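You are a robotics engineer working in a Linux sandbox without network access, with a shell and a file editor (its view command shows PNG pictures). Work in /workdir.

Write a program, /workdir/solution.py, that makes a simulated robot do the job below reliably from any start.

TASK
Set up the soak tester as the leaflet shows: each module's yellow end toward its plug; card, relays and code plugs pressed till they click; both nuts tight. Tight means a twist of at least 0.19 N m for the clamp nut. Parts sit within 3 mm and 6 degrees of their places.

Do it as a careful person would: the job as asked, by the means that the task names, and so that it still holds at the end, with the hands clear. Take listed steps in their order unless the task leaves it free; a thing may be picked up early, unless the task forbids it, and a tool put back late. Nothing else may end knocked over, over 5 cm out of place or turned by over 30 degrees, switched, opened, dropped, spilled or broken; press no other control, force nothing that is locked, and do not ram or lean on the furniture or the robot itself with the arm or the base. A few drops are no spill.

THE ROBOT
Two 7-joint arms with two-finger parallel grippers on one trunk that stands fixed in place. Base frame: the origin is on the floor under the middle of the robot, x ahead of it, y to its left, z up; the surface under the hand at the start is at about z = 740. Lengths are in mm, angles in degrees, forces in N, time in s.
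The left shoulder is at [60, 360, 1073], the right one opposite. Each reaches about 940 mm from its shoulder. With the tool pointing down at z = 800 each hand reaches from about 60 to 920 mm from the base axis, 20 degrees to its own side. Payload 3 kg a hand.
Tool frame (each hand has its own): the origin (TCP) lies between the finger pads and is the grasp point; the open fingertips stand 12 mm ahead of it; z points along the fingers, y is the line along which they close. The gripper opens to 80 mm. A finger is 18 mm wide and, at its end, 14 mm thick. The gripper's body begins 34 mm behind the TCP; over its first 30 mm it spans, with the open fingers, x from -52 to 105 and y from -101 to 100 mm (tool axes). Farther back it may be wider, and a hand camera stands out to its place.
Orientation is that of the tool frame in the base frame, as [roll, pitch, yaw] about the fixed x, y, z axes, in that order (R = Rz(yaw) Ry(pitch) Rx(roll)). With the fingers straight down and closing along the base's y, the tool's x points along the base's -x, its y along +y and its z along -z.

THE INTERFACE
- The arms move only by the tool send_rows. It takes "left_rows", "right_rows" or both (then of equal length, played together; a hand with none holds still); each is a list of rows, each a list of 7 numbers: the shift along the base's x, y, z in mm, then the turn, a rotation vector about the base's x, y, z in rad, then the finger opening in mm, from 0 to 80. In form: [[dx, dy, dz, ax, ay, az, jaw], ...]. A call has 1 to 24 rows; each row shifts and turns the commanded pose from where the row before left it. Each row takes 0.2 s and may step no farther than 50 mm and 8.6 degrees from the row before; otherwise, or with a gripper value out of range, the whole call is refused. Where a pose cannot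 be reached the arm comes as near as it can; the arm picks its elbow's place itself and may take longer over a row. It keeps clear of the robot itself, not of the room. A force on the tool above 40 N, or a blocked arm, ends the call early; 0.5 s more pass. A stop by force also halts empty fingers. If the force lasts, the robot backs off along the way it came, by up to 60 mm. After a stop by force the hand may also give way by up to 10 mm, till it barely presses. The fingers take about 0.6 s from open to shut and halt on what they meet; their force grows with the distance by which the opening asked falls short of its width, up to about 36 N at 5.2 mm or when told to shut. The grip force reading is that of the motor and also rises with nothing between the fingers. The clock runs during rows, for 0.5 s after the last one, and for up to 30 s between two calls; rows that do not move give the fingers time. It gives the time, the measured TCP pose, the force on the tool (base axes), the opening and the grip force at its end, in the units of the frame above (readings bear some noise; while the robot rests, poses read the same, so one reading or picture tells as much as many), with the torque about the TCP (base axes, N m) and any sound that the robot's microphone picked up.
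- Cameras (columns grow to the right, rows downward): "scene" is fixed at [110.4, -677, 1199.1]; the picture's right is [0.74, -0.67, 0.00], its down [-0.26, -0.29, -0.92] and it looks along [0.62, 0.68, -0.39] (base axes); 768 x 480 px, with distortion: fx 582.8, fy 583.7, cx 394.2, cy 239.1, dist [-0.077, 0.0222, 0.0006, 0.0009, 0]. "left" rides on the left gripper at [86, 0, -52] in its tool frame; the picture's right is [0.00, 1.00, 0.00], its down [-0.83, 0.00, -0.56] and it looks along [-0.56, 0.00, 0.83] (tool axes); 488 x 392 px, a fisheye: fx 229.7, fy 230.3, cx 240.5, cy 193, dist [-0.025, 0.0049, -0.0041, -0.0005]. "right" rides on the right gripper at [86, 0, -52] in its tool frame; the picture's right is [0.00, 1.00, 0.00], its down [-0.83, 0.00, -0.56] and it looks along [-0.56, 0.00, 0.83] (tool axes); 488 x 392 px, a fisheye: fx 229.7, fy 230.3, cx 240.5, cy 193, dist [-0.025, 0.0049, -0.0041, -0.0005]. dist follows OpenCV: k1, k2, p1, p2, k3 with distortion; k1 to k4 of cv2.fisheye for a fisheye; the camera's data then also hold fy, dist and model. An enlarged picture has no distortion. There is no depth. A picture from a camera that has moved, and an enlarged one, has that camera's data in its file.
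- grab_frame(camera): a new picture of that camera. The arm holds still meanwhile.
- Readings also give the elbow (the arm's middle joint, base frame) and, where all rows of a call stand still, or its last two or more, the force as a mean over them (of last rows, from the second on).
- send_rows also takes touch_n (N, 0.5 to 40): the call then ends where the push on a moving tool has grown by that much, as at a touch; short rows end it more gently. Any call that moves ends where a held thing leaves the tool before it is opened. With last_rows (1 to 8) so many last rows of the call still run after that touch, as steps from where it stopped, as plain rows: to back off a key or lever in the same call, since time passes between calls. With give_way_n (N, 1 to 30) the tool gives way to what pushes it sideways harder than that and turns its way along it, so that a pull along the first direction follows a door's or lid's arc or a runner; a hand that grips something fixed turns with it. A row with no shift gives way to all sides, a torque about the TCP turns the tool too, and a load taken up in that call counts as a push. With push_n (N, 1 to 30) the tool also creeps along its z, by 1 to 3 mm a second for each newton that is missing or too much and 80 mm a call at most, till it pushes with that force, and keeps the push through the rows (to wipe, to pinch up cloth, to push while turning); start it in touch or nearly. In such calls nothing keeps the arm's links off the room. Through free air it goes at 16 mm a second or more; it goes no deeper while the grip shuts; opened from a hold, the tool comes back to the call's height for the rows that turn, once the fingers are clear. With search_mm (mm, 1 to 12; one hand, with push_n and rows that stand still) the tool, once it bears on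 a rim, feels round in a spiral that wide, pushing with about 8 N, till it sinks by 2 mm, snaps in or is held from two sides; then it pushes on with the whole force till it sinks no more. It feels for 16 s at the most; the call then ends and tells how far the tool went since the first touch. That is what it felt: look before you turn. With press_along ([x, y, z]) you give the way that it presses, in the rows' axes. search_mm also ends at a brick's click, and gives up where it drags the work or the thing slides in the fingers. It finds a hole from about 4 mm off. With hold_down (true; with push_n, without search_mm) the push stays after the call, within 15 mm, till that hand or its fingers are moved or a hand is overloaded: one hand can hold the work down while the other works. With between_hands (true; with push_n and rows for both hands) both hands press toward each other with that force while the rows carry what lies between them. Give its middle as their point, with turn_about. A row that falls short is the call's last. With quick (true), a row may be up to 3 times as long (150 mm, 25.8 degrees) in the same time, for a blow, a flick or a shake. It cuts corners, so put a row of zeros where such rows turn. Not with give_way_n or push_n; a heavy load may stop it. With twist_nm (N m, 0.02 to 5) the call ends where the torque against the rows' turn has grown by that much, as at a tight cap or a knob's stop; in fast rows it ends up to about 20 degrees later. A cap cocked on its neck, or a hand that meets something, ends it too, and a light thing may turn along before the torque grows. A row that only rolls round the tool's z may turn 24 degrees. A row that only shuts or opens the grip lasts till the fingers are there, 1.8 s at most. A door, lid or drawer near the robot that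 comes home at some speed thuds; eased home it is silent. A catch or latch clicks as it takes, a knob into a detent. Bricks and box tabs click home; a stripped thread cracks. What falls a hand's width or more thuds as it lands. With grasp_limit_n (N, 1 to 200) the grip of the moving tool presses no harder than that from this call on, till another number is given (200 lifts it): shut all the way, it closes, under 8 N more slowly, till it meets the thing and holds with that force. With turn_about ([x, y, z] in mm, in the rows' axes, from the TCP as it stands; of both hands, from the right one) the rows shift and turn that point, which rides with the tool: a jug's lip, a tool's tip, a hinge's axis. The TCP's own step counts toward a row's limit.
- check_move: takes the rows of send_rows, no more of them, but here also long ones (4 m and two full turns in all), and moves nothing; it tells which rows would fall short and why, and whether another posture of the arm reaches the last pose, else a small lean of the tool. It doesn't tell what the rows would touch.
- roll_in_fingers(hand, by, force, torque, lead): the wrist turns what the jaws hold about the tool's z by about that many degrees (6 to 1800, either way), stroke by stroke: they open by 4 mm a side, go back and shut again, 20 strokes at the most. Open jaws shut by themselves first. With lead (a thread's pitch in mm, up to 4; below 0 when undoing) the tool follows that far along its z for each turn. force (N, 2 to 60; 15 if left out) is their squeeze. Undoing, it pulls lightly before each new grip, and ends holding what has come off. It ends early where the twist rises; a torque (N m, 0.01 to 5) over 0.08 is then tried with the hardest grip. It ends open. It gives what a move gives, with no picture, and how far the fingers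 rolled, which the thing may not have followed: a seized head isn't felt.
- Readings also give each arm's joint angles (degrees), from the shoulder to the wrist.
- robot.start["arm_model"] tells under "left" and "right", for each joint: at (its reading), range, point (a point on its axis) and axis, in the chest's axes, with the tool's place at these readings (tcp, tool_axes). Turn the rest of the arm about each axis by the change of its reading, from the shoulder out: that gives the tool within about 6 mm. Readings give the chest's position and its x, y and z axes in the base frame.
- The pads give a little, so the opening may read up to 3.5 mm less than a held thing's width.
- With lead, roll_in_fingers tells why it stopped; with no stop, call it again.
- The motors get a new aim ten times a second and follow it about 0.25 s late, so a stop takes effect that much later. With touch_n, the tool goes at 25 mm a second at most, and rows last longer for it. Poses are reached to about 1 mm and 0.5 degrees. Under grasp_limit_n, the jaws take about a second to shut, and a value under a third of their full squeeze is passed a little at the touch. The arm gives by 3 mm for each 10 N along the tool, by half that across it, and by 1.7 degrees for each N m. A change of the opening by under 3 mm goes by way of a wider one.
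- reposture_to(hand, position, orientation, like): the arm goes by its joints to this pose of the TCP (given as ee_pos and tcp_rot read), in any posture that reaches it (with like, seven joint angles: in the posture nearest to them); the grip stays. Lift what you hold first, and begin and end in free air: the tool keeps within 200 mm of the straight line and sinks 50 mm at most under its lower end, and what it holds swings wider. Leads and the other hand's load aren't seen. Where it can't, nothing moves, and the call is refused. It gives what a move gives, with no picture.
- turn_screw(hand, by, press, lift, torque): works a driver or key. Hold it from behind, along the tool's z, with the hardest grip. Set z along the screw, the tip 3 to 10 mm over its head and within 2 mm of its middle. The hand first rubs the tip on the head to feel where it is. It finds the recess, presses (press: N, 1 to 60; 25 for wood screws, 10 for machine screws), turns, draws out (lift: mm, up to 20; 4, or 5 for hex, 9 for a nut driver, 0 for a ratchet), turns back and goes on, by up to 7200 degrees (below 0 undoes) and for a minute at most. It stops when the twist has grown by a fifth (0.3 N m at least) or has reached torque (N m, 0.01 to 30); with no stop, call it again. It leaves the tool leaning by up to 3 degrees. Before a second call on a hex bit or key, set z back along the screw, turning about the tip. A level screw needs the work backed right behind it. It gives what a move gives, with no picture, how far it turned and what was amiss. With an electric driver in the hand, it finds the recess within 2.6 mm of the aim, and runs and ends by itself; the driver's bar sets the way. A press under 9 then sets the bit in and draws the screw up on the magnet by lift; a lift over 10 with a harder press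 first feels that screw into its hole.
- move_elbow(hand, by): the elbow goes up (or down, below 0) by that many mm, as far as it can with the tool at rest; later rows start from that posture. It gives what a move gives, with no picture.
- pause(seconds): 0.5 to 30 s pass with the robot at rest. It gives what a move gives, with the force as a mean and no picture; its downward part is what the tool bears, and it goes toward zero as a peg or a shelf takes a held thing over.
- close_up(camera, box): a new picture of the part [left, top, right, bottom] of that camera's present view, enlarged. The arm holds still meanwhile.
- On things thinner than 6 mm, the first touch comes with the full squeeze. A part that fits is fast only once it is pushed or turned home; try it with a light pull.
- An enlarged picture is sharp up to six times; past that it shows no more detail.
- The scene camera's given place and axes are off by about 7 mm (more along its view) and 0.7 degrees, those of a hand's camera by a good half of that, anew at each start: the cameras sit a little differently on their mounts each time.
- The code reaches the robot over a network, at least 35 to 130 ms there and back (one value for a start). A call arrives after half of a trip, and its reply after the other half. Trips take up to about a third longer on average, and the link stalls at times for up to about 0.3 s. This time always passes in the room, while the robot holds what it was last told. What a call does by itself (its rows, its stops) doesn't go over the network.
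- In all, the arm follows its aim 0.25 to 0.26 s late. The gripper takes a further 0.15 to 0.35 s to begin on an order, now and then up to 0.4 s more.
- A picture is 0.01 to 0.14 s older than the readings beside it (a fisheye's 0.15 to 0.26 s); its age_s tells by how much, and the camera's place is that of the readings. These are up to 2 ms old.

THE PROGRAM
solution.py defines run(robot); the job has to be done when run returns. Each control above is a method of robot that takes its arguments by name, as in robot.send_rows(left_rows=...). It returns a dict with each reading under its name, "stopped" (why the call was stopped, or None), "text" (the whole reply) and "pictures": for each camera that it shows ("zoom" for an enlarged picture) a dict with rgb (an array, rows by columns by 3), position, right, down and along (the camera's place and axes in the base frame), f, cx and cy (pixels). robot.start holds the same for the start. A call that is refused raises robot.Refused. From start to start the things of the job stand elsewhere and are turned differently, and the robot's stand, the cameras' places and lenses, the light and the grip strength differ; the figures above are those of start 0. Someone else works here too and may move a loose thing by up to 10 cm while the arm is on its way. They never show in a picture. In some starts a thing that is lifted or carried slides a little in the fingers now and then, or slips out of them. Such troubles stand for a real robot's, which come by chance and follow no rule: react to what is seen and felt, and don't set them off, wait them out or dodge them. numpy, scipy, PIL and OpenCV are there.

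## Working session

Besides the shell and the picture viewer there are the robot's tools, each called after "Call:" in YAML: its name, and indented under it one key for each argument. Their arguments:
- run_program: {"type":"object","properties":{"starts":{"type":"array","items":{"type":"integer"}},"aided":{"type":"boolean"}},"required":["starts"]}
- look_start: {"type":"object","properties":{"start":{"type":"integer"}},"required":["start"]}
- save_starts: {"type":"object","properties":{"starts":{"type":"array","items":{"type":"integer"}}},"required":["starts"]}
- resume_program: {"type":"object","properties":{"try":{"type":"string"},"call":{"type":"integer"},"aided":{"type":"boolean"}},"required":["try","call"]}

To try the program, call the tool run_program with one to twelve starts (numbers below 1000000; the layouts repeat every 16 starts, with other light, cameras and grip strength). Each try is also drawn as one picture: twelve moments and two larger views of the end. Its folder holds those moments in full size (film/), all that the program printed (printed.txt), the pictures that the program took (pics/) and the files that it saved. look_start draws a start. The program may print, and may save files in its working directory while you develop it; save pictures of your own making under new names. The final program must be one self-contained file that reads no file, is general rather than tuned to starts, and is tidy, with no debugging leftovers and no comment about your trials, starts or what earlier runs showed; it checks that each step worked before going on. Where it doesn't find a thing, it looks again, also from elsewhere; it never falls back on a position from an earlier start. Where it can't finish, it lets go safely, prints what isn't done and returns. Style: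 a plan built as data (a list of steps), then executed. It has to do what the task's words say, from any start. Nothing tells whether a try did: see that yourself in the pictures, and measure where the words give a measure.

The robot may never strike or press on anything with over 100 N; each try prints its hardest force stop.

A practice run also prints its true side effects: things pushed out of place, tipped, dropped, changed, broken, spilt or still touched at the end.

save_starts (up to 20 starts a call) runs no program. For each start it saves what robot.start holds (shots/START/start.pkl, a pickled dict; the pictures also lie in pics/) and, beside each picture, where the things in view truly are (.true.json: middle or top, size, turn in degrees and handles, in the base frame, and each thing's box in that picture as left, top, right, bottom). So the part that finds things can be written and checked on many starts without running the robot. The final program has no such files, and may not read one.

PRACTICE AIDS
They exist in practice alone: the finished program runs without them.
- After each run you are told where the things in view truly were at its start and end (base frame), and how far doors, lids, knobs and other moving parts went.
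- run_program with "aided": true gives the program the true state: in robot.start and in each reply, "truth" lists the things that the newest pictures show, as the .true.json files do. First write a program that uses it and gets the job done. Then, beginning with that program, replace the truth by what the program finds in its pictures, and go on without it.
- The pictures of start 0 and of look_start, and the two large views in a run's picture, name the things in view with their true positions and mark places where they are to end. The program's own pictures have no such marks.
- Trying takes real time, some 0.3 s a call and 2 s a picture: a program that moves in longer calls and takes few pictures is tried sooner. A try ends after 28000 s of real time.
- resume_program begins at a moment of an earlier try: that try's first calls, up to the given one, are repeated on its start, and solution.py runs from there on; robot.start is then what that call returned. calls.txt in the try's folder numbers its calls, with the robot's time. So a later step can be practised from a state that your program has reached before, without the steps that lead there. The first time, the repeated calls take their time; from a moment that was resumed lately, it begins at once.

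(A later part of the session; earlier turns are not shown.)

```bash
cd /workdir && sed -n 1,330p src/e_cell.py
```

```text
# ---------------------------------------------------------------- the work

@dataclass
class Step:
    name: str
    kind: Kind
    seat: np.ndarray


PLAN = ([Step(f'socket {n}', SOCKET, shift(0, y)) for n, y in enumerate(CHANNELS, 1)]
        + [Step(f'module {n}', MODULE, shift(0, y, 8.2)) for n, y in enumerate(CHANNELS, 1)]
        + [Step('card', CARD, shift(SLOT_X, 0, 2.5))]
        + [Step(f'relay {n}', RELAY, shift(RELAY_X, y)) for n, y in enumerate(CHANNELS, 1)]
        + [Step(kind.name, kind, shift(PLUG_X, y)) for kind, y in zip(PLUGS, CHANNELS)]
        + [Step('clamp bar', BAR, shift(STUD_X))]
        + [Step('left nut', NUT, shift(STUD_X, STUD_Y, 34)), Step('right nut', NUT, shift(STUD_X, -STUD_Y, 34))])

ATTEMPTS = 8
HAND_OVER_COST = 14.0
SEARCH = ((0, 0), (1.1, 0), (-1.1, 0), (0, 0.9), (0, -0.9), (2.2, 0), (-2.2, 0),
          (1.2, 1.1), (-1.2, -1.1), (1.2, -1.1), (-1.2, 1.1), (3.3, 0), (-3.3, 0))
NUT_LEAD, NUT_TORQUES = 1.25, (0.34, 0.28, 0.24, 0.24)
SURVEYS = (((-100, 130, 226), (-100, 330, 226)),
           ((-60, 50, 200), (-60, 240, 200), (-70, 440, 200)),
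           ((-140, 90, 260), (-140, 390, 260)))


@dataclass
class Load:
    """A part in the fingers: its pose in the tool's frame, how well it fitted that, and the opening."""
    leg: Leg
    held: np.ndarray
    share: float
    width: float


class Cell:
    """The two arms and what is known of the things on the bench."""

    def __init__(self, robot):
        self.arms = [Arm(robot, 'left'), Arm(robot, 'right')]
        self.parts, self.holder, self.leaflet = [], [], []
        self.busy, self.load, self.troubled = None, None, False

    def solids(self, without=None):
        return (TESTER + self.holder + self.leaflet
                + [box.at(part.pose) for part in self.parts if part is not without for box in part.kind.solids])

    def loose(self, kind):
        return [part for part in self.parts if part.kind is kind and not part.seated]

    def wanted(self, kind):
        return sum(step.kind is kind for step in PLAN) - sum(p.kind is kind and p.seated for p in self.parts)

    # ---- moving about

    def park(self, arm):
        goal = inverse(arm.frame) @ tool_pose([480, 470 * arm.side, 1020])
        arm.move(shift(z=max(0, goal[2, 3] - 160 - arm.aim[2, 3])) @ arm.aim, goal, step=45)

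    def use(self, arm):
        """One arm works at a time; the other waits at the side."""
        if self.busy not in (None, arm):
            self.park(self.busy)
        self.busy = arm

    def travel(self, arm, goal, jaw=None):
        """Goes up, across and down; a load is carried no higher than it has to be."""
        load = self.load
        solids = self.solids(load and load.leg.part)
        opening = load.width if load else max(arm.reading('width'), jaw or 0)
        if jaw and room_for_hand(arm.aim, opening, solids) < 4:
            arm.move(shift(z=45) @ arm.aim, step=20)
        start = arm.aim

        def clear(stops, berth):
            return all(room_for_hand(pose, opening, solids, berth + 1) > berth
                       and (not load or room_for_part(load.leg.part.kind, pose @ load.held, solids, 7) > 6)
                       for a, b in zip(stops, stops[1:]) for pose in
                       arm.between(a, b, np.linspace(0, 1, int(max(gap(a, b) / 8, angle_between(a, b) / 4)) + 2)))

        def way(height, corner):
            a, b = (shift(z=max(0, height - pose[2, 3])) @ pose for pose in (start, goal))
            if not corner:
                return [a, b]
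            middle = arm.between(a, b, [0.5])[0]
            middle[:2, 3] = (a[0, 3], b[1, 3]) if a[0, 3] < b[0, 3] else (b[0, 3], a[1, 3])
            return [a, middle, b]

        if not load and gap(start, goal) < 150 and clear([start, goal], 6):
            arm.move(goal, step=25, jaw=jaw)
            return
        lowest = min(start[2, 3], goal[2, 3])
        if load and gap(start, goal) > 30:
            lowest = max(lowest, BENCH + 24 + goal[2, 3] - (goal @ load.held)[2, 3])
        for height, corner in product(np.arange(lowest, 240, 6), (False, True) if load else (False,)):
            stops = way(height, corner)
            if clear(stops, 6 if load else 20):
                break
        else:
            stops = way(140, False)
        stops = [start, *stops, goal]
        arm.move(*(b for a, b in zip(stops, stops[1:]) if gap(a, b) > 0.1 or b is goal), step=25 if load else 40, jaw=jaw)

    # ---- looking

    def prepare(self):
        for arm in self.arms:
            self.park(arm)
        for arm in self.arms:
            self.use(arm)
            for x, y in ((680, 110), (640, 0), (680, 250), (600, 150)):
                arm.move(tool_pose([x, y * arm.side, 980]))
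                arm.gain = bench_gain(arm.picture())
                tester = find_tester(arm.picture())
                if tester is not None:
                    break
            else:
                raise Trouble('the tester is not to be seen')
            arm.work_in(tester)
            for attempt in range(3):
                try:
                    calibrate(arm)
                    gauge_fingers(arm)
                    break
                except Trouble:
                    if attempt == 2:
                        raise
                    arm.move(shift(z=60) @ arm.aim, step=20)

    def survey(self, round_number=0):
        """Looks the bench over with both hands and notes the loose parts anew."""
        seen, wide = [], []
        for arm in sorted(self.arms, key=lambda a: a is not self.busy):
            self.use(arm)
            zooms = []
            for x, y, z in SURVEYS[round_number % len(SURVEYS)]:
                self.travel(arm, tool_pose([x, y * arm.side, z]), jaw=80)
                wide.append(arm.picture())
                zooms += [arm.close_up(prism(rect(middle, y * arm.side, depth, 270), BENCH), 0)
                          for middle, depth in ((-140, 200), (60, 240))]
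            seen.append((zooms, wide[-len(zooms) // 2:]))
        self.leaflet = self.leaflet or [box for box in [find_leaflet(wide)] if box]
        before, self.parts = self.parts, [part for part in self.parts if part.seated or part.astray]
        dump('survey', 'bar', [v for zooms, whole in seen for v in zooms + whole], [(p.kind.name, p.pose) for p in before])  #DBG
        for kind in KINDS:
            level = BENCH + (6 if kind is CARD else 0)
            solids = [PLATE] + [box.at(part.pose) for part in self.parts for box in part.kind.solids]
            solids += self.holder * (kind is not CARD)
            last_seen = [part.pose for part in before if part.kind is kind and part not in self.parts]
            found = [f for zooms, whole in seen if self.wanted(kind)
                     for f in recognise(zooms + whole * (kind is BAR), kind, level, solids, last_seen)]
            for f in distinct(found, kind)[:self.wanted(kind) - len(self.loose(kind))]:
                self.parts.append(Part(kind, f.pose))
                if kind is CARD:
                    self.holder = [HOLDER.at(shift(*f.pose[:3, 3]) @ turn(z=yaw_of(f.pose)))]
        log('survey', round_number, {k.name: self.wanted(k) - len(self.loose(k)) for k in KINDS if self.wanted(k) != len(self.loose(k))}, [b.pose[:2, 3] for b in self.leaflet])  #DBG

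    def viewpoints(self, arm, kind, pose, hover, solids):
        """Two poses over the hover pose from which the part is seen from well apart."""
        corners = apply(pose, kind.box.corners())
        axes, rays = turn(z=yaw_of(hover @ DOWN)), []
        for ahead, aside, up in product((-20, 10, 40, 70), (0, 50, -50), np.array([35, 70]) + 0.4 * max(kind.size)):
            tool = shift(*apply(axes, [ahead, aside, up])) @ hover
            lens = arm.lens(tool)
            if (arm.reaches(tool) and lens.inside(lens.project(corners), 12).all()
                    and room_for_hand(tool, 80, solids, 16) > 15):
                ray = lens.eye - corners.mean(0)
                rays.append((tool, ray / np.linalg.norm(ray)))
        if len(rays) < 2:
            return [shift(z=up) @ hover for up in (90, 45)]
        last = (hover @ MOUNT)[:3, 3] - corners.mean(0)
        last /= np.linalg.norm(last)
        a, b = min(combinations(rays, 2), key=lambda p: max(p[0][1] @ p[1][1], p[0][1] @ last, p[1][1] @ last)
                   - 0.05 * max(p[0][1][2], p[1][1][2]))
        return sorted((a[0], b[0]), key=lambda tool: -tool[2, 3])

    def look_round(self, point, size):
        """Close views of a spot from four sides, by the hand that gets the farthest round it."""
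        solids, best = self.solids(), (np.inf, None, None)
        for arm in self.arms:
            options = []
            for yaw, lean, ahead in product(range(-135, 136, 45), (0, 15, 30), (0, 40, 80)):
                tool = tool_pose(point, yaw, lean) @ shift(-ahead, 0, -70 - 0.8 * size)
                if arm.reaches(tool, 700) and room_for_hand(tool, 80, solids, 21) > 20:
                    ray = (tool @ MOUNT)[:3, 3] - point
                    options.append((tool, ray / np.linalg.norm(ray)))
            chosen = sorted(options, key=lambda option: option[1][2])[-1:]
            while len(chosen) < min(4, len(options)):
                chosen.append(min(options, key=lambda option: max(option[1] @ ray for _, ray in chosen)))
            bunching = sum(a[1] @ b[1] for a, b in combinations(chosen, 2)) - 0.1 * (arm is self.busy)
            if len(chosen) == 4 and bunching < best[0]:
                best = (bunching, arm, [tool for tool, _ in chosen])
        _, arm, tools = best
        if arm is None:
            return []
        self.use(arm)
        views = []
        for tool in sorted(tools, key=lambda tool: arm.stretch(tool)[1]):
            self.travel(arm, tool, jaw=80)
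            views.append(arm.close_up(block(0, 0, size, size, -size / 4, size / 4).at(shift(*point)).corners(), 14))
        return views

    def measure(self, views, part, pose, reaches):
        """The pose of a part that lies about, from close views."""
        kind = part.kind
        lean = 3 if kind is CARD or part.astray else 0.15
        spread = (6, 6, 1 if len(views) > 1 else 0.1, lean, lean, 0.01 if kind is NUT else 15)
        found = fit(views, kind, pose, spread, reaches, self.solids(part))
        log('  seen', len(views), (found.pose - pose)[:3, 3], round(found.share, 2), round(found.last_share, 2), 'z', round(found.pose[2, 3], 1))  #DBG
        doubtful = found.share < 0.7 and kind is not BAR and coloured(views[0], kind, found.pose) < 0.15
        if doubtful or found.share < 0.55 or found.last_share < 0.42:
            part.astray = False
            raise Trouble(f'the {kind.name} is not where it was')
        return found.pose

    def look_in_hand(self, view, part, held, reaches=(4, 2, 1, 0.6, 0.4), pivoting=False):
        """The part's pose in the tool's frame. One view doesn't tell its distance, so it is taken to
        have slid straight up or down, unless it is known to have turned between the pads too."""
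        about = view.tool if part.kind is BAR else view.tool @ held @ part.kind.box.pose
        axes = shift(*about[:3, 3]) @ turn(z=yaw_of(view.tool @ DOWN))
        spread = (1, 0.5, 3, 0.3, 6, 0.7) if pivoting or part.kind is BAR else (0.02, 0.5, 3, 0.3, 0.02, 0.5)
        found = fit([view], part.kind, view.tool @ held, spread, reaches, self.solids(part), axes)
        return replace(found, pose=inverse(view.tool) @ found.pose)

    # ---- choosing the way

    def choose(self, step):
        """The next carry toward a seat: straight there, or to a spot where a better grip can be had."""
        best, bound = None, np.inf
        parts = [part for part in self.loose(step.kind) if part.astray] or self.loose(step.kind)
        for part in parts:
            leg = best_leg(self.arms, part, step.seat, self.solids(part), True, bound)
            best, bound = (leg, leg.cost) if leg else (best, bound)
        if step.kind is CARD or bound < HAND_OVER_COST:
            return best
        for spot in free_spots(step.kind, self.solids(), (-120, step.seat[1, 3] / 2 + 40 * (step.kind is not NUT))):
            second = best_leg(self.arms, Part(step.kind, spot), step.seat, self.solids(), True, bound - HAND_OVER_COST)
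            for part in parts if second else ():
                rest = second.cost + HAND_OVER_COST
                leg = best_leg(self.arms, part, spot, self.solids(part), False, 2 * (bound - rest))
                best, bound = (leg, leg.cost / 2 + rest) if leg else (best, bound)
        return best

    # ---- taking and putting

    def take(self, leg):
        """Looks at the part from three sides, grips it and lifts it clear."""
        arm, part, grip, pose = leg.arm, leg.part, leg.grip, leg.start
        kind, solids = part.kind, self.solids(part)
        self.use(arm)
        rise = grip.back(pose, kind.size[2] + TIP + 14 - grip.tool[2, 3])
        first, second = self.viewpoints(arm, kind, pose, rise @ pose @ grip.tool, solids)
        self.travel(arm, first, jaw=80)
        views = [arm.close_up(apply(pose, kind.box.corners()), 14)]
        pose = self.measure(views, part, pose, (6, 3, 1.5, 0.7))
        self.travel(arm, second)
        views.append(arm.close_up(apply(pose, kind.box.corners())))
        pose = self.measure(views, part, pose, (3, 1.5, 0.7))
        arm.set_jaw(grip.width + 9)
        self.travel(arm, rise @ pose @ grip.tool)
        views.append(arm.close_up(apply(pose, kind.box.corners())))
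        part.pose = pose = self.measure(views, part, pose, (1.5, 0.8, 0.5, 0.4))
        arm.move(shift(z=arm.overhang) @ pose @ grip.tool, step=6, touch_n=8)
        width = arm.set_jaw(0)
        if not grip.width - 5 < width < grip.width + 2:
            raise Trouble(f'the fingers did not close on the {kind.name}')
        view = arm.close_up(apply(pose, kind.box.corners()), 6)
        held = self.centred(grip, inverse(view.tool) @ pose)
        found = self.look_in_hand(view, part, held)
        log('  grip', width, (view.tool @ (found.pose - held))[:3, 3], turn_of(found.pose @ inverse(held)), round(found.share, 2))  #DBG
        dump('take', kind.name, views + [view], pose)  #DBG
        self.load = Load(leg, found.pose, found.share, width)
        arm.move(shift(z=16 if kind is CARD or part.astray else 8) @ arm.aim, step=5)
        part.astray = False

    @staticmethod
    def centred(grip, held):
        """The pose in the hand after the pads have squared the part up and brought it to their middle."""
        middle = apply(held, grip.tool[:3, 3])
        across = held[:3, :3] @ grip.tool[:3, 1]
        return shift(middle[0], 0, middle[2]) @ turn(*np.degrees(np.cross(across, [0, 1, 0]))) @ shift(*-middle) @ held

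    def check_load(self):
        """Makes sure that the part is still in the fingers, and notes how it has slid there."""
        load = self.load
        arm, part = load.leg.arm, load.leg.part
        if abs(arm.reading('width') - load.width) > 3:
            raise Trouble(f'the {part.kind.name} has left the fingers')
        view = arm.close_up(apply(arm.pose @ load.held, part.kind.box.corners()), 20)
        now = self.look_in_hand(view, part, load.held, (1, 0.6, 0.4))
        if now.share < 0.85 * load.share:
            now = max(now, self.look_in_hand(view, part, load.held), key=lambda found: found.count)
        if now.share < 0.65 * load.share:
            log('  PIVOT?', round(now.share, 2))  #DBG
            now = self.look_in_hand(view, part, now.pose, pivoting=True)
        log('  hand', (view.tool @ (now.pose - load.held))[:3, 3], turn_of(now.pose @ inverse(load.held)), round(now.share, 2), arm.reading('width'))  #DBG
        dump('hand', part.kind.name, [view], view.tool @ load.held)  #DBG
        if now.share > 0.6 * load.share:
            load.held = now.pose

    def height_over(self, goal):
        return (self.load.leg.arm.pose @ self.load.held)[2, 3] - goal[2, 3]

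    def let_go(self, goal):
        """Opens the fingers a little and draws the hand up."""
        load, self.load = self.load, None
        arm, part = load.leg.arm, load.leg.part
        arm.set_jaw(load.width + 5)
        part.pose = goal
        arm.move(load.leg.grip.back(goal, part.kind.size[2] + 18) @ arm.aim, step=8)

    def set_down(self, goal):
        """Stands the load on the bench."""
        load = self.load
        arm = load.leg.arm
        self.travel(arm, shift(z=9) @ goal @ inverse(load.held))
        self.check_load()
        arm.move(shift(z=4) @ goal @ inverse(load.held), step=3, touch_n=6)
        arm.feel(9, 3)
        log('  down', round(self.height_over(goal), 2))  #DBG
        self.let_go(goal)

    def hover(self, seat):
        """Brings the load over its seat and sees how it lies in the fingers."""
        load = self.load
        self.travel(load.leg.arm, shift(z=HANDLING[load.leg.part.kind].entry + 8) @ seat @ inverse(load.held))
        self.check_load()
```

```bash
cd /workdir && sed -n 331,800p src/e_cell.py; cat src/dev_run.py src/dev_rec.py; cat off.py
```

```text
    def guide_in(self, seat):
        """Lowers the load onto its guides, trying round about if it lands beside them."""
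        load = self.load
        arm, kind = load.leg.arm, load.leg.part.kind
        how, solids = HANDLING[kind], self.solids(load.leg.part)
        tool = seat @ inverse(load.held)
        release = next((lift for lift in np.arange(0, how.drop, 0.25)
                        if room_for_hand(shift(z=lift - arm.overhang) @ tool, load.width + 5, solids) > 0.2), how.drop)
        for n, across in enumerate(SEARCH):
            if n % 3 == 2:
                self.check_load()
                tool = seat @ inverse(load.held)
            aim = shift(*apply(turn(z=yaw_of(tool @ DOWN)), [*across, 0])) @ tool
            for height in (5, 3.5, 2)[n > 0:]:
                arm.move(shift(z=how.entry + height) @ aim, step=2)
            log('  over', across, (arm.pose - aim)[:2, 3], end='')  #DBG
            arm.feel(how.entry + 2 - (release - 0.5 if release else -3), 10 if how.clicks else 8)
            log(' left', round(self.height_over(seat), 2), 'of', release, (arm.pose - aim)[:2, 3], arm.reading('wrist_force'), arm.heard)  #DBG
            if 'snap' in arm.heard or self.height_over(seat) < max(min(release + 1, how.entry - 1.4), how.entry - 3):
                return release
            arm.move(shift(z=how.entry + 4 - self.height_over(seat)) @ arm.aim, step=2)
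        raise Trouble(f'the {kind.name} does not go in')

    def press_home(self, seat):
        arm = self.load.leg.arm
        for force in (15, 22, 30):
            if 'snap' not in arm.heard:
                arm.feel(self.height_over(seat) + 0.7 * force, force)
                log('  press', force, round(self.height_over(seat), 2), arm.heard)  #DBG
        if 'snap' not in arm.heard:
            raise Trouble('no click was heard')

    def screw_on(self, seat):
        """Sets the nut on its stud, turns it till the thread has caught, and runs it down."""
        load = self.load
        arm = load.leg.arm
        yaws = arm.stroke(seat @ inverse(load.held))
        arm.move(shift(z=HANDLING[NUT].entry + 8) @ seat @ turn(z=yaws[0]) @ inverse(load.held))
        for height in (5, 3.5, 2):
            arm.move(shift(z=HANDLING[NUT].entry + height) @ seat @ turn(z=yaws[0]) @ inverse(load.held), step=2)
        arm.feel(9, 4)
        log('  on stud', round(self.height_over(seat), 2), (arm.pose @ load.held - seat)[:2, 3], arm.reading('wrist_force'), CALLS[0], yaws[0], yaws[-1])  #DBG
        arm.play([arm.aim @ turn(z=yaws[0] - yaw) for yaw in yaws], push_n=5)
        arm.restart()
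        log('  caught', round(self.height_over(seat), 2), (arm.pose @ load.held - seat)[:2, 3], arm.reading('wrist_force'), arm.reply['stopped'])  #DBG
        for _ in range(5):
            arm.command('roll_in_fingers', hand=arm.name, by=1500, force=20, torque=0.15, lead=NUT_LEAD)
            arm.restart()
            log('  roll', round(self.height_over(seat), 2), arm.reply['stopped'], arm.reply['fingers rolled'], arm.reply['strokes'], arm.reading('width'), arm.heard)  #DBG
            if arm.reply['stopped']:
                break
        arm.jaw = load.width = NUT.size[0] + 10

    def tighten(self, arm, seat):
        """Turns a nut that is down with the hardest grip, until the wrist feels enough twist."""
        start = seat @ tool_pose((0, 0, 16), 30 - 50 * arm.side - yaw_of(seat))
        self.travel(arm, shift(z=30) @ start, jaw=NUT.size[0] + 12)
        for torque in NUT_TORQUES:
            arm.move(start, step=6, touch_n=8)
            if abs(arm.set_jaw(0) - NUT.size[0]) > 4:
                raise Trouble('the nut is not on its stud')
            twists = []
            for _ in range(3):
                arm.play([arm.aim])
                twists.append(arm.reading('wrist_torque')[2])
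            stopped = arm.play([start @ turn(z=3 * k) for k in range(1, 25)],
                               twist_nm=max(torque - float(np.mean(twists)), 0.1))
            log('  twist', torque, np.round(twists, 2), stopped and stopped[:90], arm.reading('wrist_torque')[2], arm.reading('grasp_force'), arm.heard)  #DBG
            arm.set_jaw(NUT.size[0] + 12)
            if stopped and 'torque' in stopped:
                return
        raise Trouble('the nut does not come tight')

    def inspect(self, arm, part):
        """Looks from two sides whether a part lies as it should."""
        kind, seat, solids = part.kind, part.pose, self.solids(part)
        corners = apply(seat, kind.box.corners())
        views = [arm.close_up(corners, 12)]
        self.travel(arm, self.viewpoints(arm, kind, seat, arm.aim, solids)[1])
        views.append(arm.close_up(corners, 12))
        found = fit(views, kind, seat, (2, 2, 2, 4, 4, 0.01 if kind is NUT else 4), (3, 1.5, 0.8, 0.5), solids)
        off = inverse(seat) @ found.pose
        log('  seated', off[:3, 3], turn_of(off), round(found.share, 2))  #DBG
        dump('seated', kind.name, views, seat)  #DBG
        if found.share < 0.5 or np.hypot(*off[:2, 3]) > 2 or off[2, 3] > 1.3 or angle_between(seat, found.pose) > 3.5:
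            part.pose, part.astray = found.pose, True
            raise Trouble(f'the {kind.name} does not lie right')

    def seat(self, leg):
        """Puts the load in its place and makes sure that it sits there."""
        arm, part, seat = leg.arm, leg.part, leg.goal
        clicks = HANDLING[part.kind].clicks
        self.hover(seat)
        arm.heard = ''
        if part.kind is NUT:
            self.screw_on(seat)
        else:
            release = self.guide_in(seat)
            if clicks:
                self.press_home(seat)
            elif self.height_over(seat) > release + 1:
                arm.feel(self.height_over(seat) - release + 6, 12)
                log('  more', round(self.height_over(seat), 2))  #DBG
        self.let_go(seat)
        if not clicks:
            self.inspect(arm, part)
        if part.kind is NUT:
            self.tighten(arm, seat)
        part.seated = True

    def recover(self):
        """After trouble: gets the hand empty and clear."""
        arm, load = self.busy, self.load
        if load and abs(arm.reading('width') - load.width) < 3:
            part = load.leg.part
            if PLATE.distance((arm.pose @ load.held)[None, :3, 3] * [1, 1, 0])[0] < 1:
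                arm.move(shift(z=HANDLING[part.kind].entry + 8) @ arm.aim, step=4)
            spots = [part.pose] * bool(part.pose[2, 3] < BENCH + 8) + free_spots(part.kind, self.solids(), arm.aim[:2, 3])
            stances = [stance(arm, part.kind, load.leg.grip, spot, self.solids(part), False)[1] for spot in spots]
            self.set_down(next((pose for pose in stances if pose is not None), part.pose))
        else:
            self.load = None
            arm.set_jaw(arm.reading('width') + 6)
            arm.move(shift(z=max(0, 90 - arm.aim[2, 3])) @ arm.aim, step=10)
            if load:  #DBG
                log('LOST', load.leg.part.kind.name, 'from', load.leg.start[:3, 3], 'stop', arm.aim[:3, 3], 'call', CALLS[0], arm.heard)  #DBG
                mid = (load.leg.start[:3, 3] + arm.aim[:3, 3]) / 2  #DBG
                vs = []  #DBG
                for dy in (60, -60):  #DBG
                    p = tool_pose([min(mid[0], -20), mid[1] + dy, 130], 0, 10)  #DBG
                    if arm.reaches(p):  #DBG
                        self.travel(arm, p, jaw=80)  #DBG
                        vs += [arm.picture(), arm.close_up(prism(rect(*mid[:2], 130, 130), BENCH))]  #DBG
                dump('lost', load.leg.part.kind.name, vs, load.leg.start)  #DBG

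    def carry_out(self, step):
        """Does one step of the plan, in several attempts if need be."""
        surveys = 0
        for attempt in range(ATTEMPTS):
            try:
                if self.troubled:
                    self.recover()
                    if not any(part.astray for part in self.parts):
                        self.survey(surveys)
                        surveys += 1
                    self.troubled = False
                leg = self.choose(step)
                if leg is None:
                    raise Trouble(f'no {step.kind.name} is within reach')
                log(step.name, 'call', CALLS[0], leg.arm.name, 'final' if leg.final else f'via {leg.goal[:2, 3]}', round(leg.cost, 1), leg.start[:2, 3], round(yaw_of(leg.start)), 'grip', leg.grip.width, leg.grip.tool[:3, 3], turn_of(leg.grip.tool @ DOWN).round())  #DBG
                self.take(leg)
                if leg.final:
                    self.seat(leg)
                    return
                self.set_down(leg.goal)
            except Trouble as trouble:
                print(f'{step.name}: {trouble}')
                log('TROUBLE call', CALLS[0], self.busy.pose[:3, 3], self.busy.heard)  #DBG
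                self.troubled = True
                if surveys > 2:  #DBG
                    break  #DBG
        raise Trouble(f'{step.name}: given up')

    def stand_down(self):
        """Puts down what is held and takes the hands out of the way."""
        for action in [self.recover] * self.troubled + [lambda: self.park(self.busy)] * bool(self.busy):
            try:
                action()
            except Trouble as trouble:
                print(trouble)


def run(robot):
    cell, left_to_do = Cell(robot), list(PLAN)
    try:
        cell.prepare()
        cell.survey()
        while left_to_do:
            cell.carry_out(left_to_do[0])
            del left_to_do[0]
    except Trouble as trouble:
        print(trouble)
        print('not done:', ', '.join(step.name for step in left_to_do))
    cell.stand_down()


def run(robot):
    robot = Rec(robot)
    cell = resumed(robot)
    try:
        if cell is None:
            cell = Cell(robot)
            cell.prepare()
            cell.survey()
        for n, step in enumerate(PLAN):
            if n < SKIP + sum(p.seated for p in cell.parts):
                continue
            keep(cell)
            cell.carry_out(step)
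        arm = cell.arms[0]
        cell.use(arm)
        seat = PLAN[-2].seat
        cell.travel(arm, seat @ tool_pose((0, 0, 60), -30), jaw=38)
        cell.probe(arm, seat)
        arm.move(shift(z=50) @ arm.aim)
    except Trouble as trouble:
        print('NOT DONE', trouble)
    cell.stand_down()


# ---- development recorder
import pickle as _pk, zlib as _zl
np.set_printoptions(precision=2, suppress=True, linewidth=200)
CALLS = [0]
_LOG = open('log.txt', 'w'); _DUMP = open('dump.pkl', 'wb'); _PICS = {}
def log(*a, **k): print(*a, **k, file=_LOG, flush=True)
_print = print
def print(*a, **k):
    _print(*a, **k)
    if 'file' not in k: _print('!!', *a, file=_LOG, flush=True)
def dump(tag, name, views, pose):
    _pk.dump((tag, name, [(v.data['call'], v.camera, v.tool, v.opening, v.gain) for v in views], pose), _DUMP); _DUMP.flush()
class Rec:
    def __init__(s, robot):
        s._r = robot; s.start = robot.start; s.Refused = robot.Refused; s._f = open('rec.pkl', 'wb'); s._save('start', {}, robot.start)
    def _save(s, name, kw, r):
        for p in r.get('pictures', {}).values(): p['call'] = CALLS[0]
        r = dict(r); r['pictures'] = {k: {**p, 'rgb': cv2.imencode('.jpg', np.asarray(p['rgb']), [cv2.IMWRITE_JPEG_QUALITY, 97, cv2.IMWRITE_JPEG_SAMPLING_FACTOR, cv2.IMWRITE_JPEG_SAMPLING_FACTOR_444])[1]} for k, p in r.get('pictures', {}).items()}
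        _pk.dump((name, kw, r), s._f); s._f.flush()
    def __getattr__(s, name):
        f = getattr(s._r, name)
        def call(**kw):
            r = f(**kw); CALLS[0] += 1; s._save(name, kw, r); return r
        return call

RESUME = None
SKIP = 0
_STATES = open('states.pkl', 'wb')
def keep(cell):
    arms = [{k: v for k, v in vars(a).items() if k != 'robot'} for a in cell.arms]
    for a in arms:
        a['reply'] = {k: v for k, v in a['reply'].items() if k != 'pictures'}
        a['first_picture'] = {**a['first_picture'], 'rgb': np.zeros_like(a['first_picture']['rgb'])}
    box = lambda bs: [(b.pose, b.half, b.radius) for b in bs]
    st = dict(call=CALLS[0], arms=arms, parts=[(p.kind.name, {k: v for k, v in vars(p).items() if k != 'kind'}) for p in cell.parts], holder=box(cell.holder), leaflet=box(cell.leaflet), busy=cell.arms.index(cell.busy))
    _pk.dump((CALLS[0], _zl.compress(_pk.dumps(st))), _STATES); _STATES.flush()
def resumed(robot):
    if RESUME is None: return None
    import base64
    st = _pk.loads(_zl.decompress(base64.b64decode(RESUME)))
    real = Arm.__init__; Arm.__init__ = lambda s, r, n: None
    cell = Cell(robot); Arm.__init__ = real
    for a, d in zip(cell.arms, st['arms']): vars(a).update(d); a.robot = robot
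    names = {k.name: k for k in KINDS}
    cell.parts = [Part(names[n], **d) for n, d in st['parts']]
    cell.holder = [Box(*b) for b in st['holder']]; cell.leaflet = [Box(*b) for b in st['leaflet']]; cell.busy = cell.arms[st['busy']]
    log('resumed at', st['call'])
    return cell
# offline helpers
import pickle, glob, json, time
log=print
for _f in ('a_base','b_tester','c_parts','d_plan'): exec(open(f'/workdir/src/{_f}.py').read())
np.set_printoptions(precision=2, suppress=True, linewidth=170)
class FakeArm:
    def __init__(s,corr,frame,gain=np.ones(3),w=80): s.correction,s.frame,s.gain,s.w=corr,frame,gain,w
    def reading(s,what): return s.w
def surveys():
    for d in sorted(glob.glob('runs/009_*')+glob.glob('runs/010_*')):
        S=pickle.load(open(d+'/survey.pkl','rb')); n=int(d.split('start')[1]); out={}
        for arm in ('left','right'):
            pics,corr,tester=S[arm]
            g=bench_gain(View(pics[3],FakeArm(corr,np.eye(4))))
            out[arm]=([View(p,FakeArm(corr,tester,g)) for p in pics],tester)
        yield n,out,json.load(open(f'shots/{n}/pics/000_scene.true.json'))['things']
def draw(view,items,solids=()):
    im=np.clip(view.rgb,0,255).astype(np.uint8).copy()
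    for kind,pose in items:
        for sh in kind.shapes:
            p,n=outline_of(view,kind,sh,pose,solids)
            if len(p):
                for q in view.project(apply(pose,p)): cv2.circle(im,tuple(int(round(a)) for a in q),0,(255,0,255),-1)
    return im[::-1,::-1]
def save(ims,name,cols=4,scale=1.0):
    h=max(i.shape[0] for i in ims); w=max(i.shape[1] for i in ims)
    W=np.zeros((h*((len(ims)+cols-1)//cols),w*min(cols,len(ims)),3),np.uint8)
    for k,i in enumerate(ims): W[k//cols*h:k//cols*h+i.shape[0],k%cols*w:k%cols*w+i.shape[1]]=i
    if scale!=1: W=cv2.resize(W,None,fx=scale,fy=scale,interpolation=cv2.INTER_AREA)
    cv2.imwrite(name,W[...,::-1])
from PIL import Image
CAL0={'right':np.array([-0.13,-2.17,1.51,-0.11,0.05,-0.47]),'left':np.array([0.74,2.38,6.02,-0.07,-0.21,-0.08])}
BRD0={'right':nudge(np.array([779.67,-50.77,754.11,0,0,0.1])),'left':nudge(np.array([780.18,-50.61,753.39,0,0,-0.05]))}
def load4(k,arm):
    f=f'runs/004_start0/pics/{k:03d}_zoom'; c=json.load(open(f+'.json')); c['rgb']=np.array(Image.open(f+'.png').convert('RGB'))
    return View(c,FakeArm(nudge(CAL0[arm]),BRD0[arm],np.ones(3)*1.05))
def records(d):
    out=[]
    with open(sorted(glob.glob(f'runs/{d}*'))[0]+'/rec.pkl','rb') as f:
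        while True:
            try: out.append(pickle.load(f))
            except EOFError: return out
def pic(R,i):
    p=list(R[i][2]['pictures'].values())[0]
    return {**p,'rgb':cv2.imdecode(p['rgb'],1)}
KN={k.name:k for k in KINDS}; KN['bar']=BAR
def dumps(d,R=None):
    R=R or records(d); out=[]
    with open(sorted(glob.glob(f'runs/{d}*'))[0]+'/dump.pkl','rb') as f:
        while True:
            try: tag,name,vs,pose=pickle.load(f)
            except EOFError: return out
            views=[]
            for call,cam,tool,op,gain in vs:
                v=View(pic(R,call),FakeArm(np.eye(4),np.eye(4),gain,op)); v.camera,v.tool=cam,tool; v.call=call; v.arm=R[call][1]['camera']; views.append(v)
            out.append((tag,KN[name],views,pose))
def cell_of(d,call=None):
    import zlib,types
    g=globals()
    if 'Cell' not in g or True:
        g.setdefault('CALLS',[0]); g['dump']=lambda *a:None
        exec(open('/workdir/src/e_cell.py').read(),g)
    f=open(sorted(glob.glob(f'runs/{d}*'))[0]+'/states.pkl','rb'); S={}
    while True:
        try: c,z=pickle.load(f); S[c]=z
        except EOFError: break
    st=pickle.loads(zlib.decompress(S[call or min(S)]))
    real=Arm.__init__; Arm.__init__=lambda s,r,n:None; cell=Cell(None); Arm.__init__=real
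    for a,dd in zip(cell.arms,st['arms']): vars(a).update(dd)
    cell.parts=[Part(KN[n],**dd) for n,dd in st['parts']]
    cell.holder=[Box(*b) for b in st['holder']]; cell.leaflet=[Box(*b) for b in st['leaflet']]; cell.busy=cell.arms[st['busy']]
    return cell
```

```bash
cd /workdir && ls runs | tail -40 && grep -h "LOST" runs/01[3-6]*/log.txt | cut -c1-200; cat src/dev_drop.py; cat lg
```

```text
012_start0
013_start0
014_start0
014_start1
014_start10
014_start11
014_start2
014_start3
014_start4
014_start5
014_start6
014_start7
014_start8
014_start9
015_start0
015_start10
015_start13
015_start2
015_start4
015_start9
016_start16
016_start17
016_start18
016_start19
016_start21
016_start22
016_start24
016_start26
016_start28
016_start29
016_start30
016_start31
017_start0
017_start10
017_start12
017_start2
017_start3
017_start4
017_start6
017_start8
LOST socket from [-134.66  268.75  -13.54] stop [-4.72 72.33 90.2 ] call 146 
LOST socket from [-112.61  207.34  -14.11] stop [-0.47 24.14 90.26] call 113 
LOST socket from [ 29.98 228.05 -14.2 ] stop [-94.62 131.07  89.7 ] call 158 
LOST socket from [-17.56 190.24 -14.18] stop [-116.74   24.11   88.6 ] call 196 
LOST module from [-13.69 291.77 -14.37] stop [ -8.99 168.17  89.72] call 305 
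LOST module from [-28.97 339.46 -13.8 ] stop [-25.18 203.29  90.13] call 365 
LOST socket from [-130.     0.   -13.8] stop [-88.06 -71.54  91.64] call 194 
LOST card from [  63.6  -339.     -7.86] stop [ 62.58 -17.97  91.72] call 469 


def truth_of(arm, kind, taken):
    names = {'socket': 'test socket', 'module': 'reference module', 'card': 'logger card', 'nut': 'nut'}
    r = arm.robot.grab_frame(camera=arm.name)
    name = names.get(kind.name, 'code plug' if 'plug' in kind.name else kind.name)
    T = r['truth']; T = T['things'] if isinstance(T, dict) else T
    return [t for t in T if name in t['name']]


def run(robot):
    robot = Rec(robot)
    cell = Cell(robot)
    cell.prepare()
    cell.survey()
    rng = np.random.default_rng(int(abs(cell.arms[0].correction[0, 3]) * 1e6))
    for n, step in enumerate(PLAN):
        drop = rng.random() < (1 if step.kind in (CARD,) else 0.5 if step.kind in (BAR, NUT) else 0.3 if n < 8 else 0.6)
        if n < 8 and n % 2 and not drop: pass
        try:
            if not drop:
                if step.kind is MODULE and not any(p.kind is SOCKET and p.seated and gap(p.pose, step.seat) < 12 for p in cell.parts): continue
                if step.kind is NUT and not any(p.kind is BAR and p.seated and gap(p.pose, PLAN[17].seat) < 1 for p in cell.parts): drop = True
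                else:
                    for _ in range(2):
                        leg = cell.choose(step); cell.take(leg)
                        if leg.final: cell.seat(leg); break
                        cell.set_down(leg.goal)
                    continue
            leg = cell.choose(step)
            if leg is None: continue
            cell.take(leg)
            if not leg.final and rng.random() < 0.6:
                cell.set_down(leg.goal); leg = cell.choose(step); cell.take(leg)
            arm, load = leg.arm, cell.load
            goal = shift(z=HANDLING[step.kind].entry + 8 if leg.final else 9) @ leg.goal @ inverse(load.held)
            real = arm.move; got = []
            arm.move = lambda *goals, **kw: got.extend(goals)
            cell.travel(arm, goal); arm.move = real
            poses = arm.path(got, 25); k = int(rng.integers(2, max(len(poses) - 3, 3)))
            axes = arm.frame[:3, :3]; poses = poses[:min(k + 5, len(poses))]
            if len(poses) > 24: arm.play(poses[:-24]); k -= len(poses) - 24; poses = poses[-24:]
            rows = [np.r_[axes @ (b - a)[:3, 3], axes @ np.radians(turn_of(b @ inverse(a))), 0 if i < k else load.width + 3] for i, (a, b) in enumerate(zip([arm.aim, *poses], poses))]
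            arm.command('send_rows', **{f'{arm.name}_rows': np.round(rows, 5).tolist()}); arm.restart()
            cell.load = None; arm.set_jaw(load.width + 6)
            at = poses[min(k + 1, len(poses) - 1)] @ load.held
            arm.move(shift(z=60) @ arm.aim)
            cell.parts.remove(leg.part)
            for back in range(0, 200, 20):
                p = tool_pose([at[0, 3] - back, at[1, 3], 170], 0, 10)
                if arm.reaches(p): break
            cell.travel(arm, p, jaw=80)
            T = truth_of(arm, step.kind, None)
            known = [apply(p.pose, p.kind.box.pose[:3, 3]) for p in cell.parts]
            T = [(apply(inverse(arm.frame), t['centre']), t) for t in T]
            T = [(c, t) for c, t in T if min(np.linalg.norm(c - q) for q in known) > 7]
            if not T: log('DROP', step.kind.name, at[:3, 3], 'not seen'); continue
            c, t = min(T, key=lambda x: np.linalg.norm(x[0] - at[:3, 3]))
            log('DROP', step.kind.name, at[:3, 3], '->', c, 'yaw', t['yaw'], 'tilt', t['tilt'], t['foot_top_z'])
            views = cell.look_round(c, max(step.kind.size))
            dump('stray', step.kind.name, views, (c, t, [(p.kind.name, p.pose) for p in cell.parts]))
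            part = Part(step.kind, shift(*(c - [0, 0, step.kind.size[2] / 2])) @ turn(z=t['yaw'] + 90), seated=True); cell.parts.append(part)
            if rng.random() < 0.25 or step.kind in (CARD, BAR):
                cell.survey(int(rng.integers(3)))
        except (Trouble, AttributeError) as trouble:
            log('!!', step.name, trouble)
            try: cell.recover(); cell.survey()
            except Trouble as t: log('!!', t); cell.load = None
    cell.survey(0)
    cell.stand_down()
#!/bin/bash
for d in /workdir/runs/$1*; do echo "== $d"; sed 's/  */ /g' $d/log.txt | grep -v '^ seen [12]' | cut -c1-${W:-200}; done
```

```bash
cd /workdir && nproc && free -g && ls start0/pics && ls runs/016_start21 runs/016_start21/film && cat runs/016_start21/printed.txt | head -40
```

```text
2
               total        used        free      shared  buff/cache   available
Mem:               3           0           3           0           0           3
Swap:              0           0           0
000_left.json
000_left.png
000_right.json
000_right.png
000_scene.json
000_scene.png
runs/016_start21:
calls.txt
dump.pkl
film
film.png
log.txt
pics
printed.txt
rec.pkl
solution.py
states.pkl

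runs/016_start21/film:
00_0s.png
01_35s.png
02_74s.png
03_117s.png
04_174s.png
05_257s.png
06_383s.png
07_530s.png
08_728s.png
09_857s.png
10_1009s.png
11_1152s.png
socket 4: the left arm was stopped: stopped in row 11 (left hand): the held thing left the tool; the commanded pose is now the measured one
socket 4: the left arm was stopped: stopped in row 12 (left hand): the held thing left the tool; the commanded pose is now the measured one
module 2: the left arm was stopped: stopped in row 13 (left hand): the held thing left the tool; the commanded pose is now the measured one
module 3: the left arm was stopped: stopped in row 12 (left hand): the held thing left the tool; the commanded pose is now the measured one
module 3: the module does not go in
card: the card is not where it was
card: the card does not go in
card: the right arm was stopped: stopped in row 3 (right hand): the force on the tool changed by as much as was asked; the commanded pose now lies on the row's line, as far along as the tool got
card: no card is within reach
card: no card is within reach
NOT DONE card: given up
```

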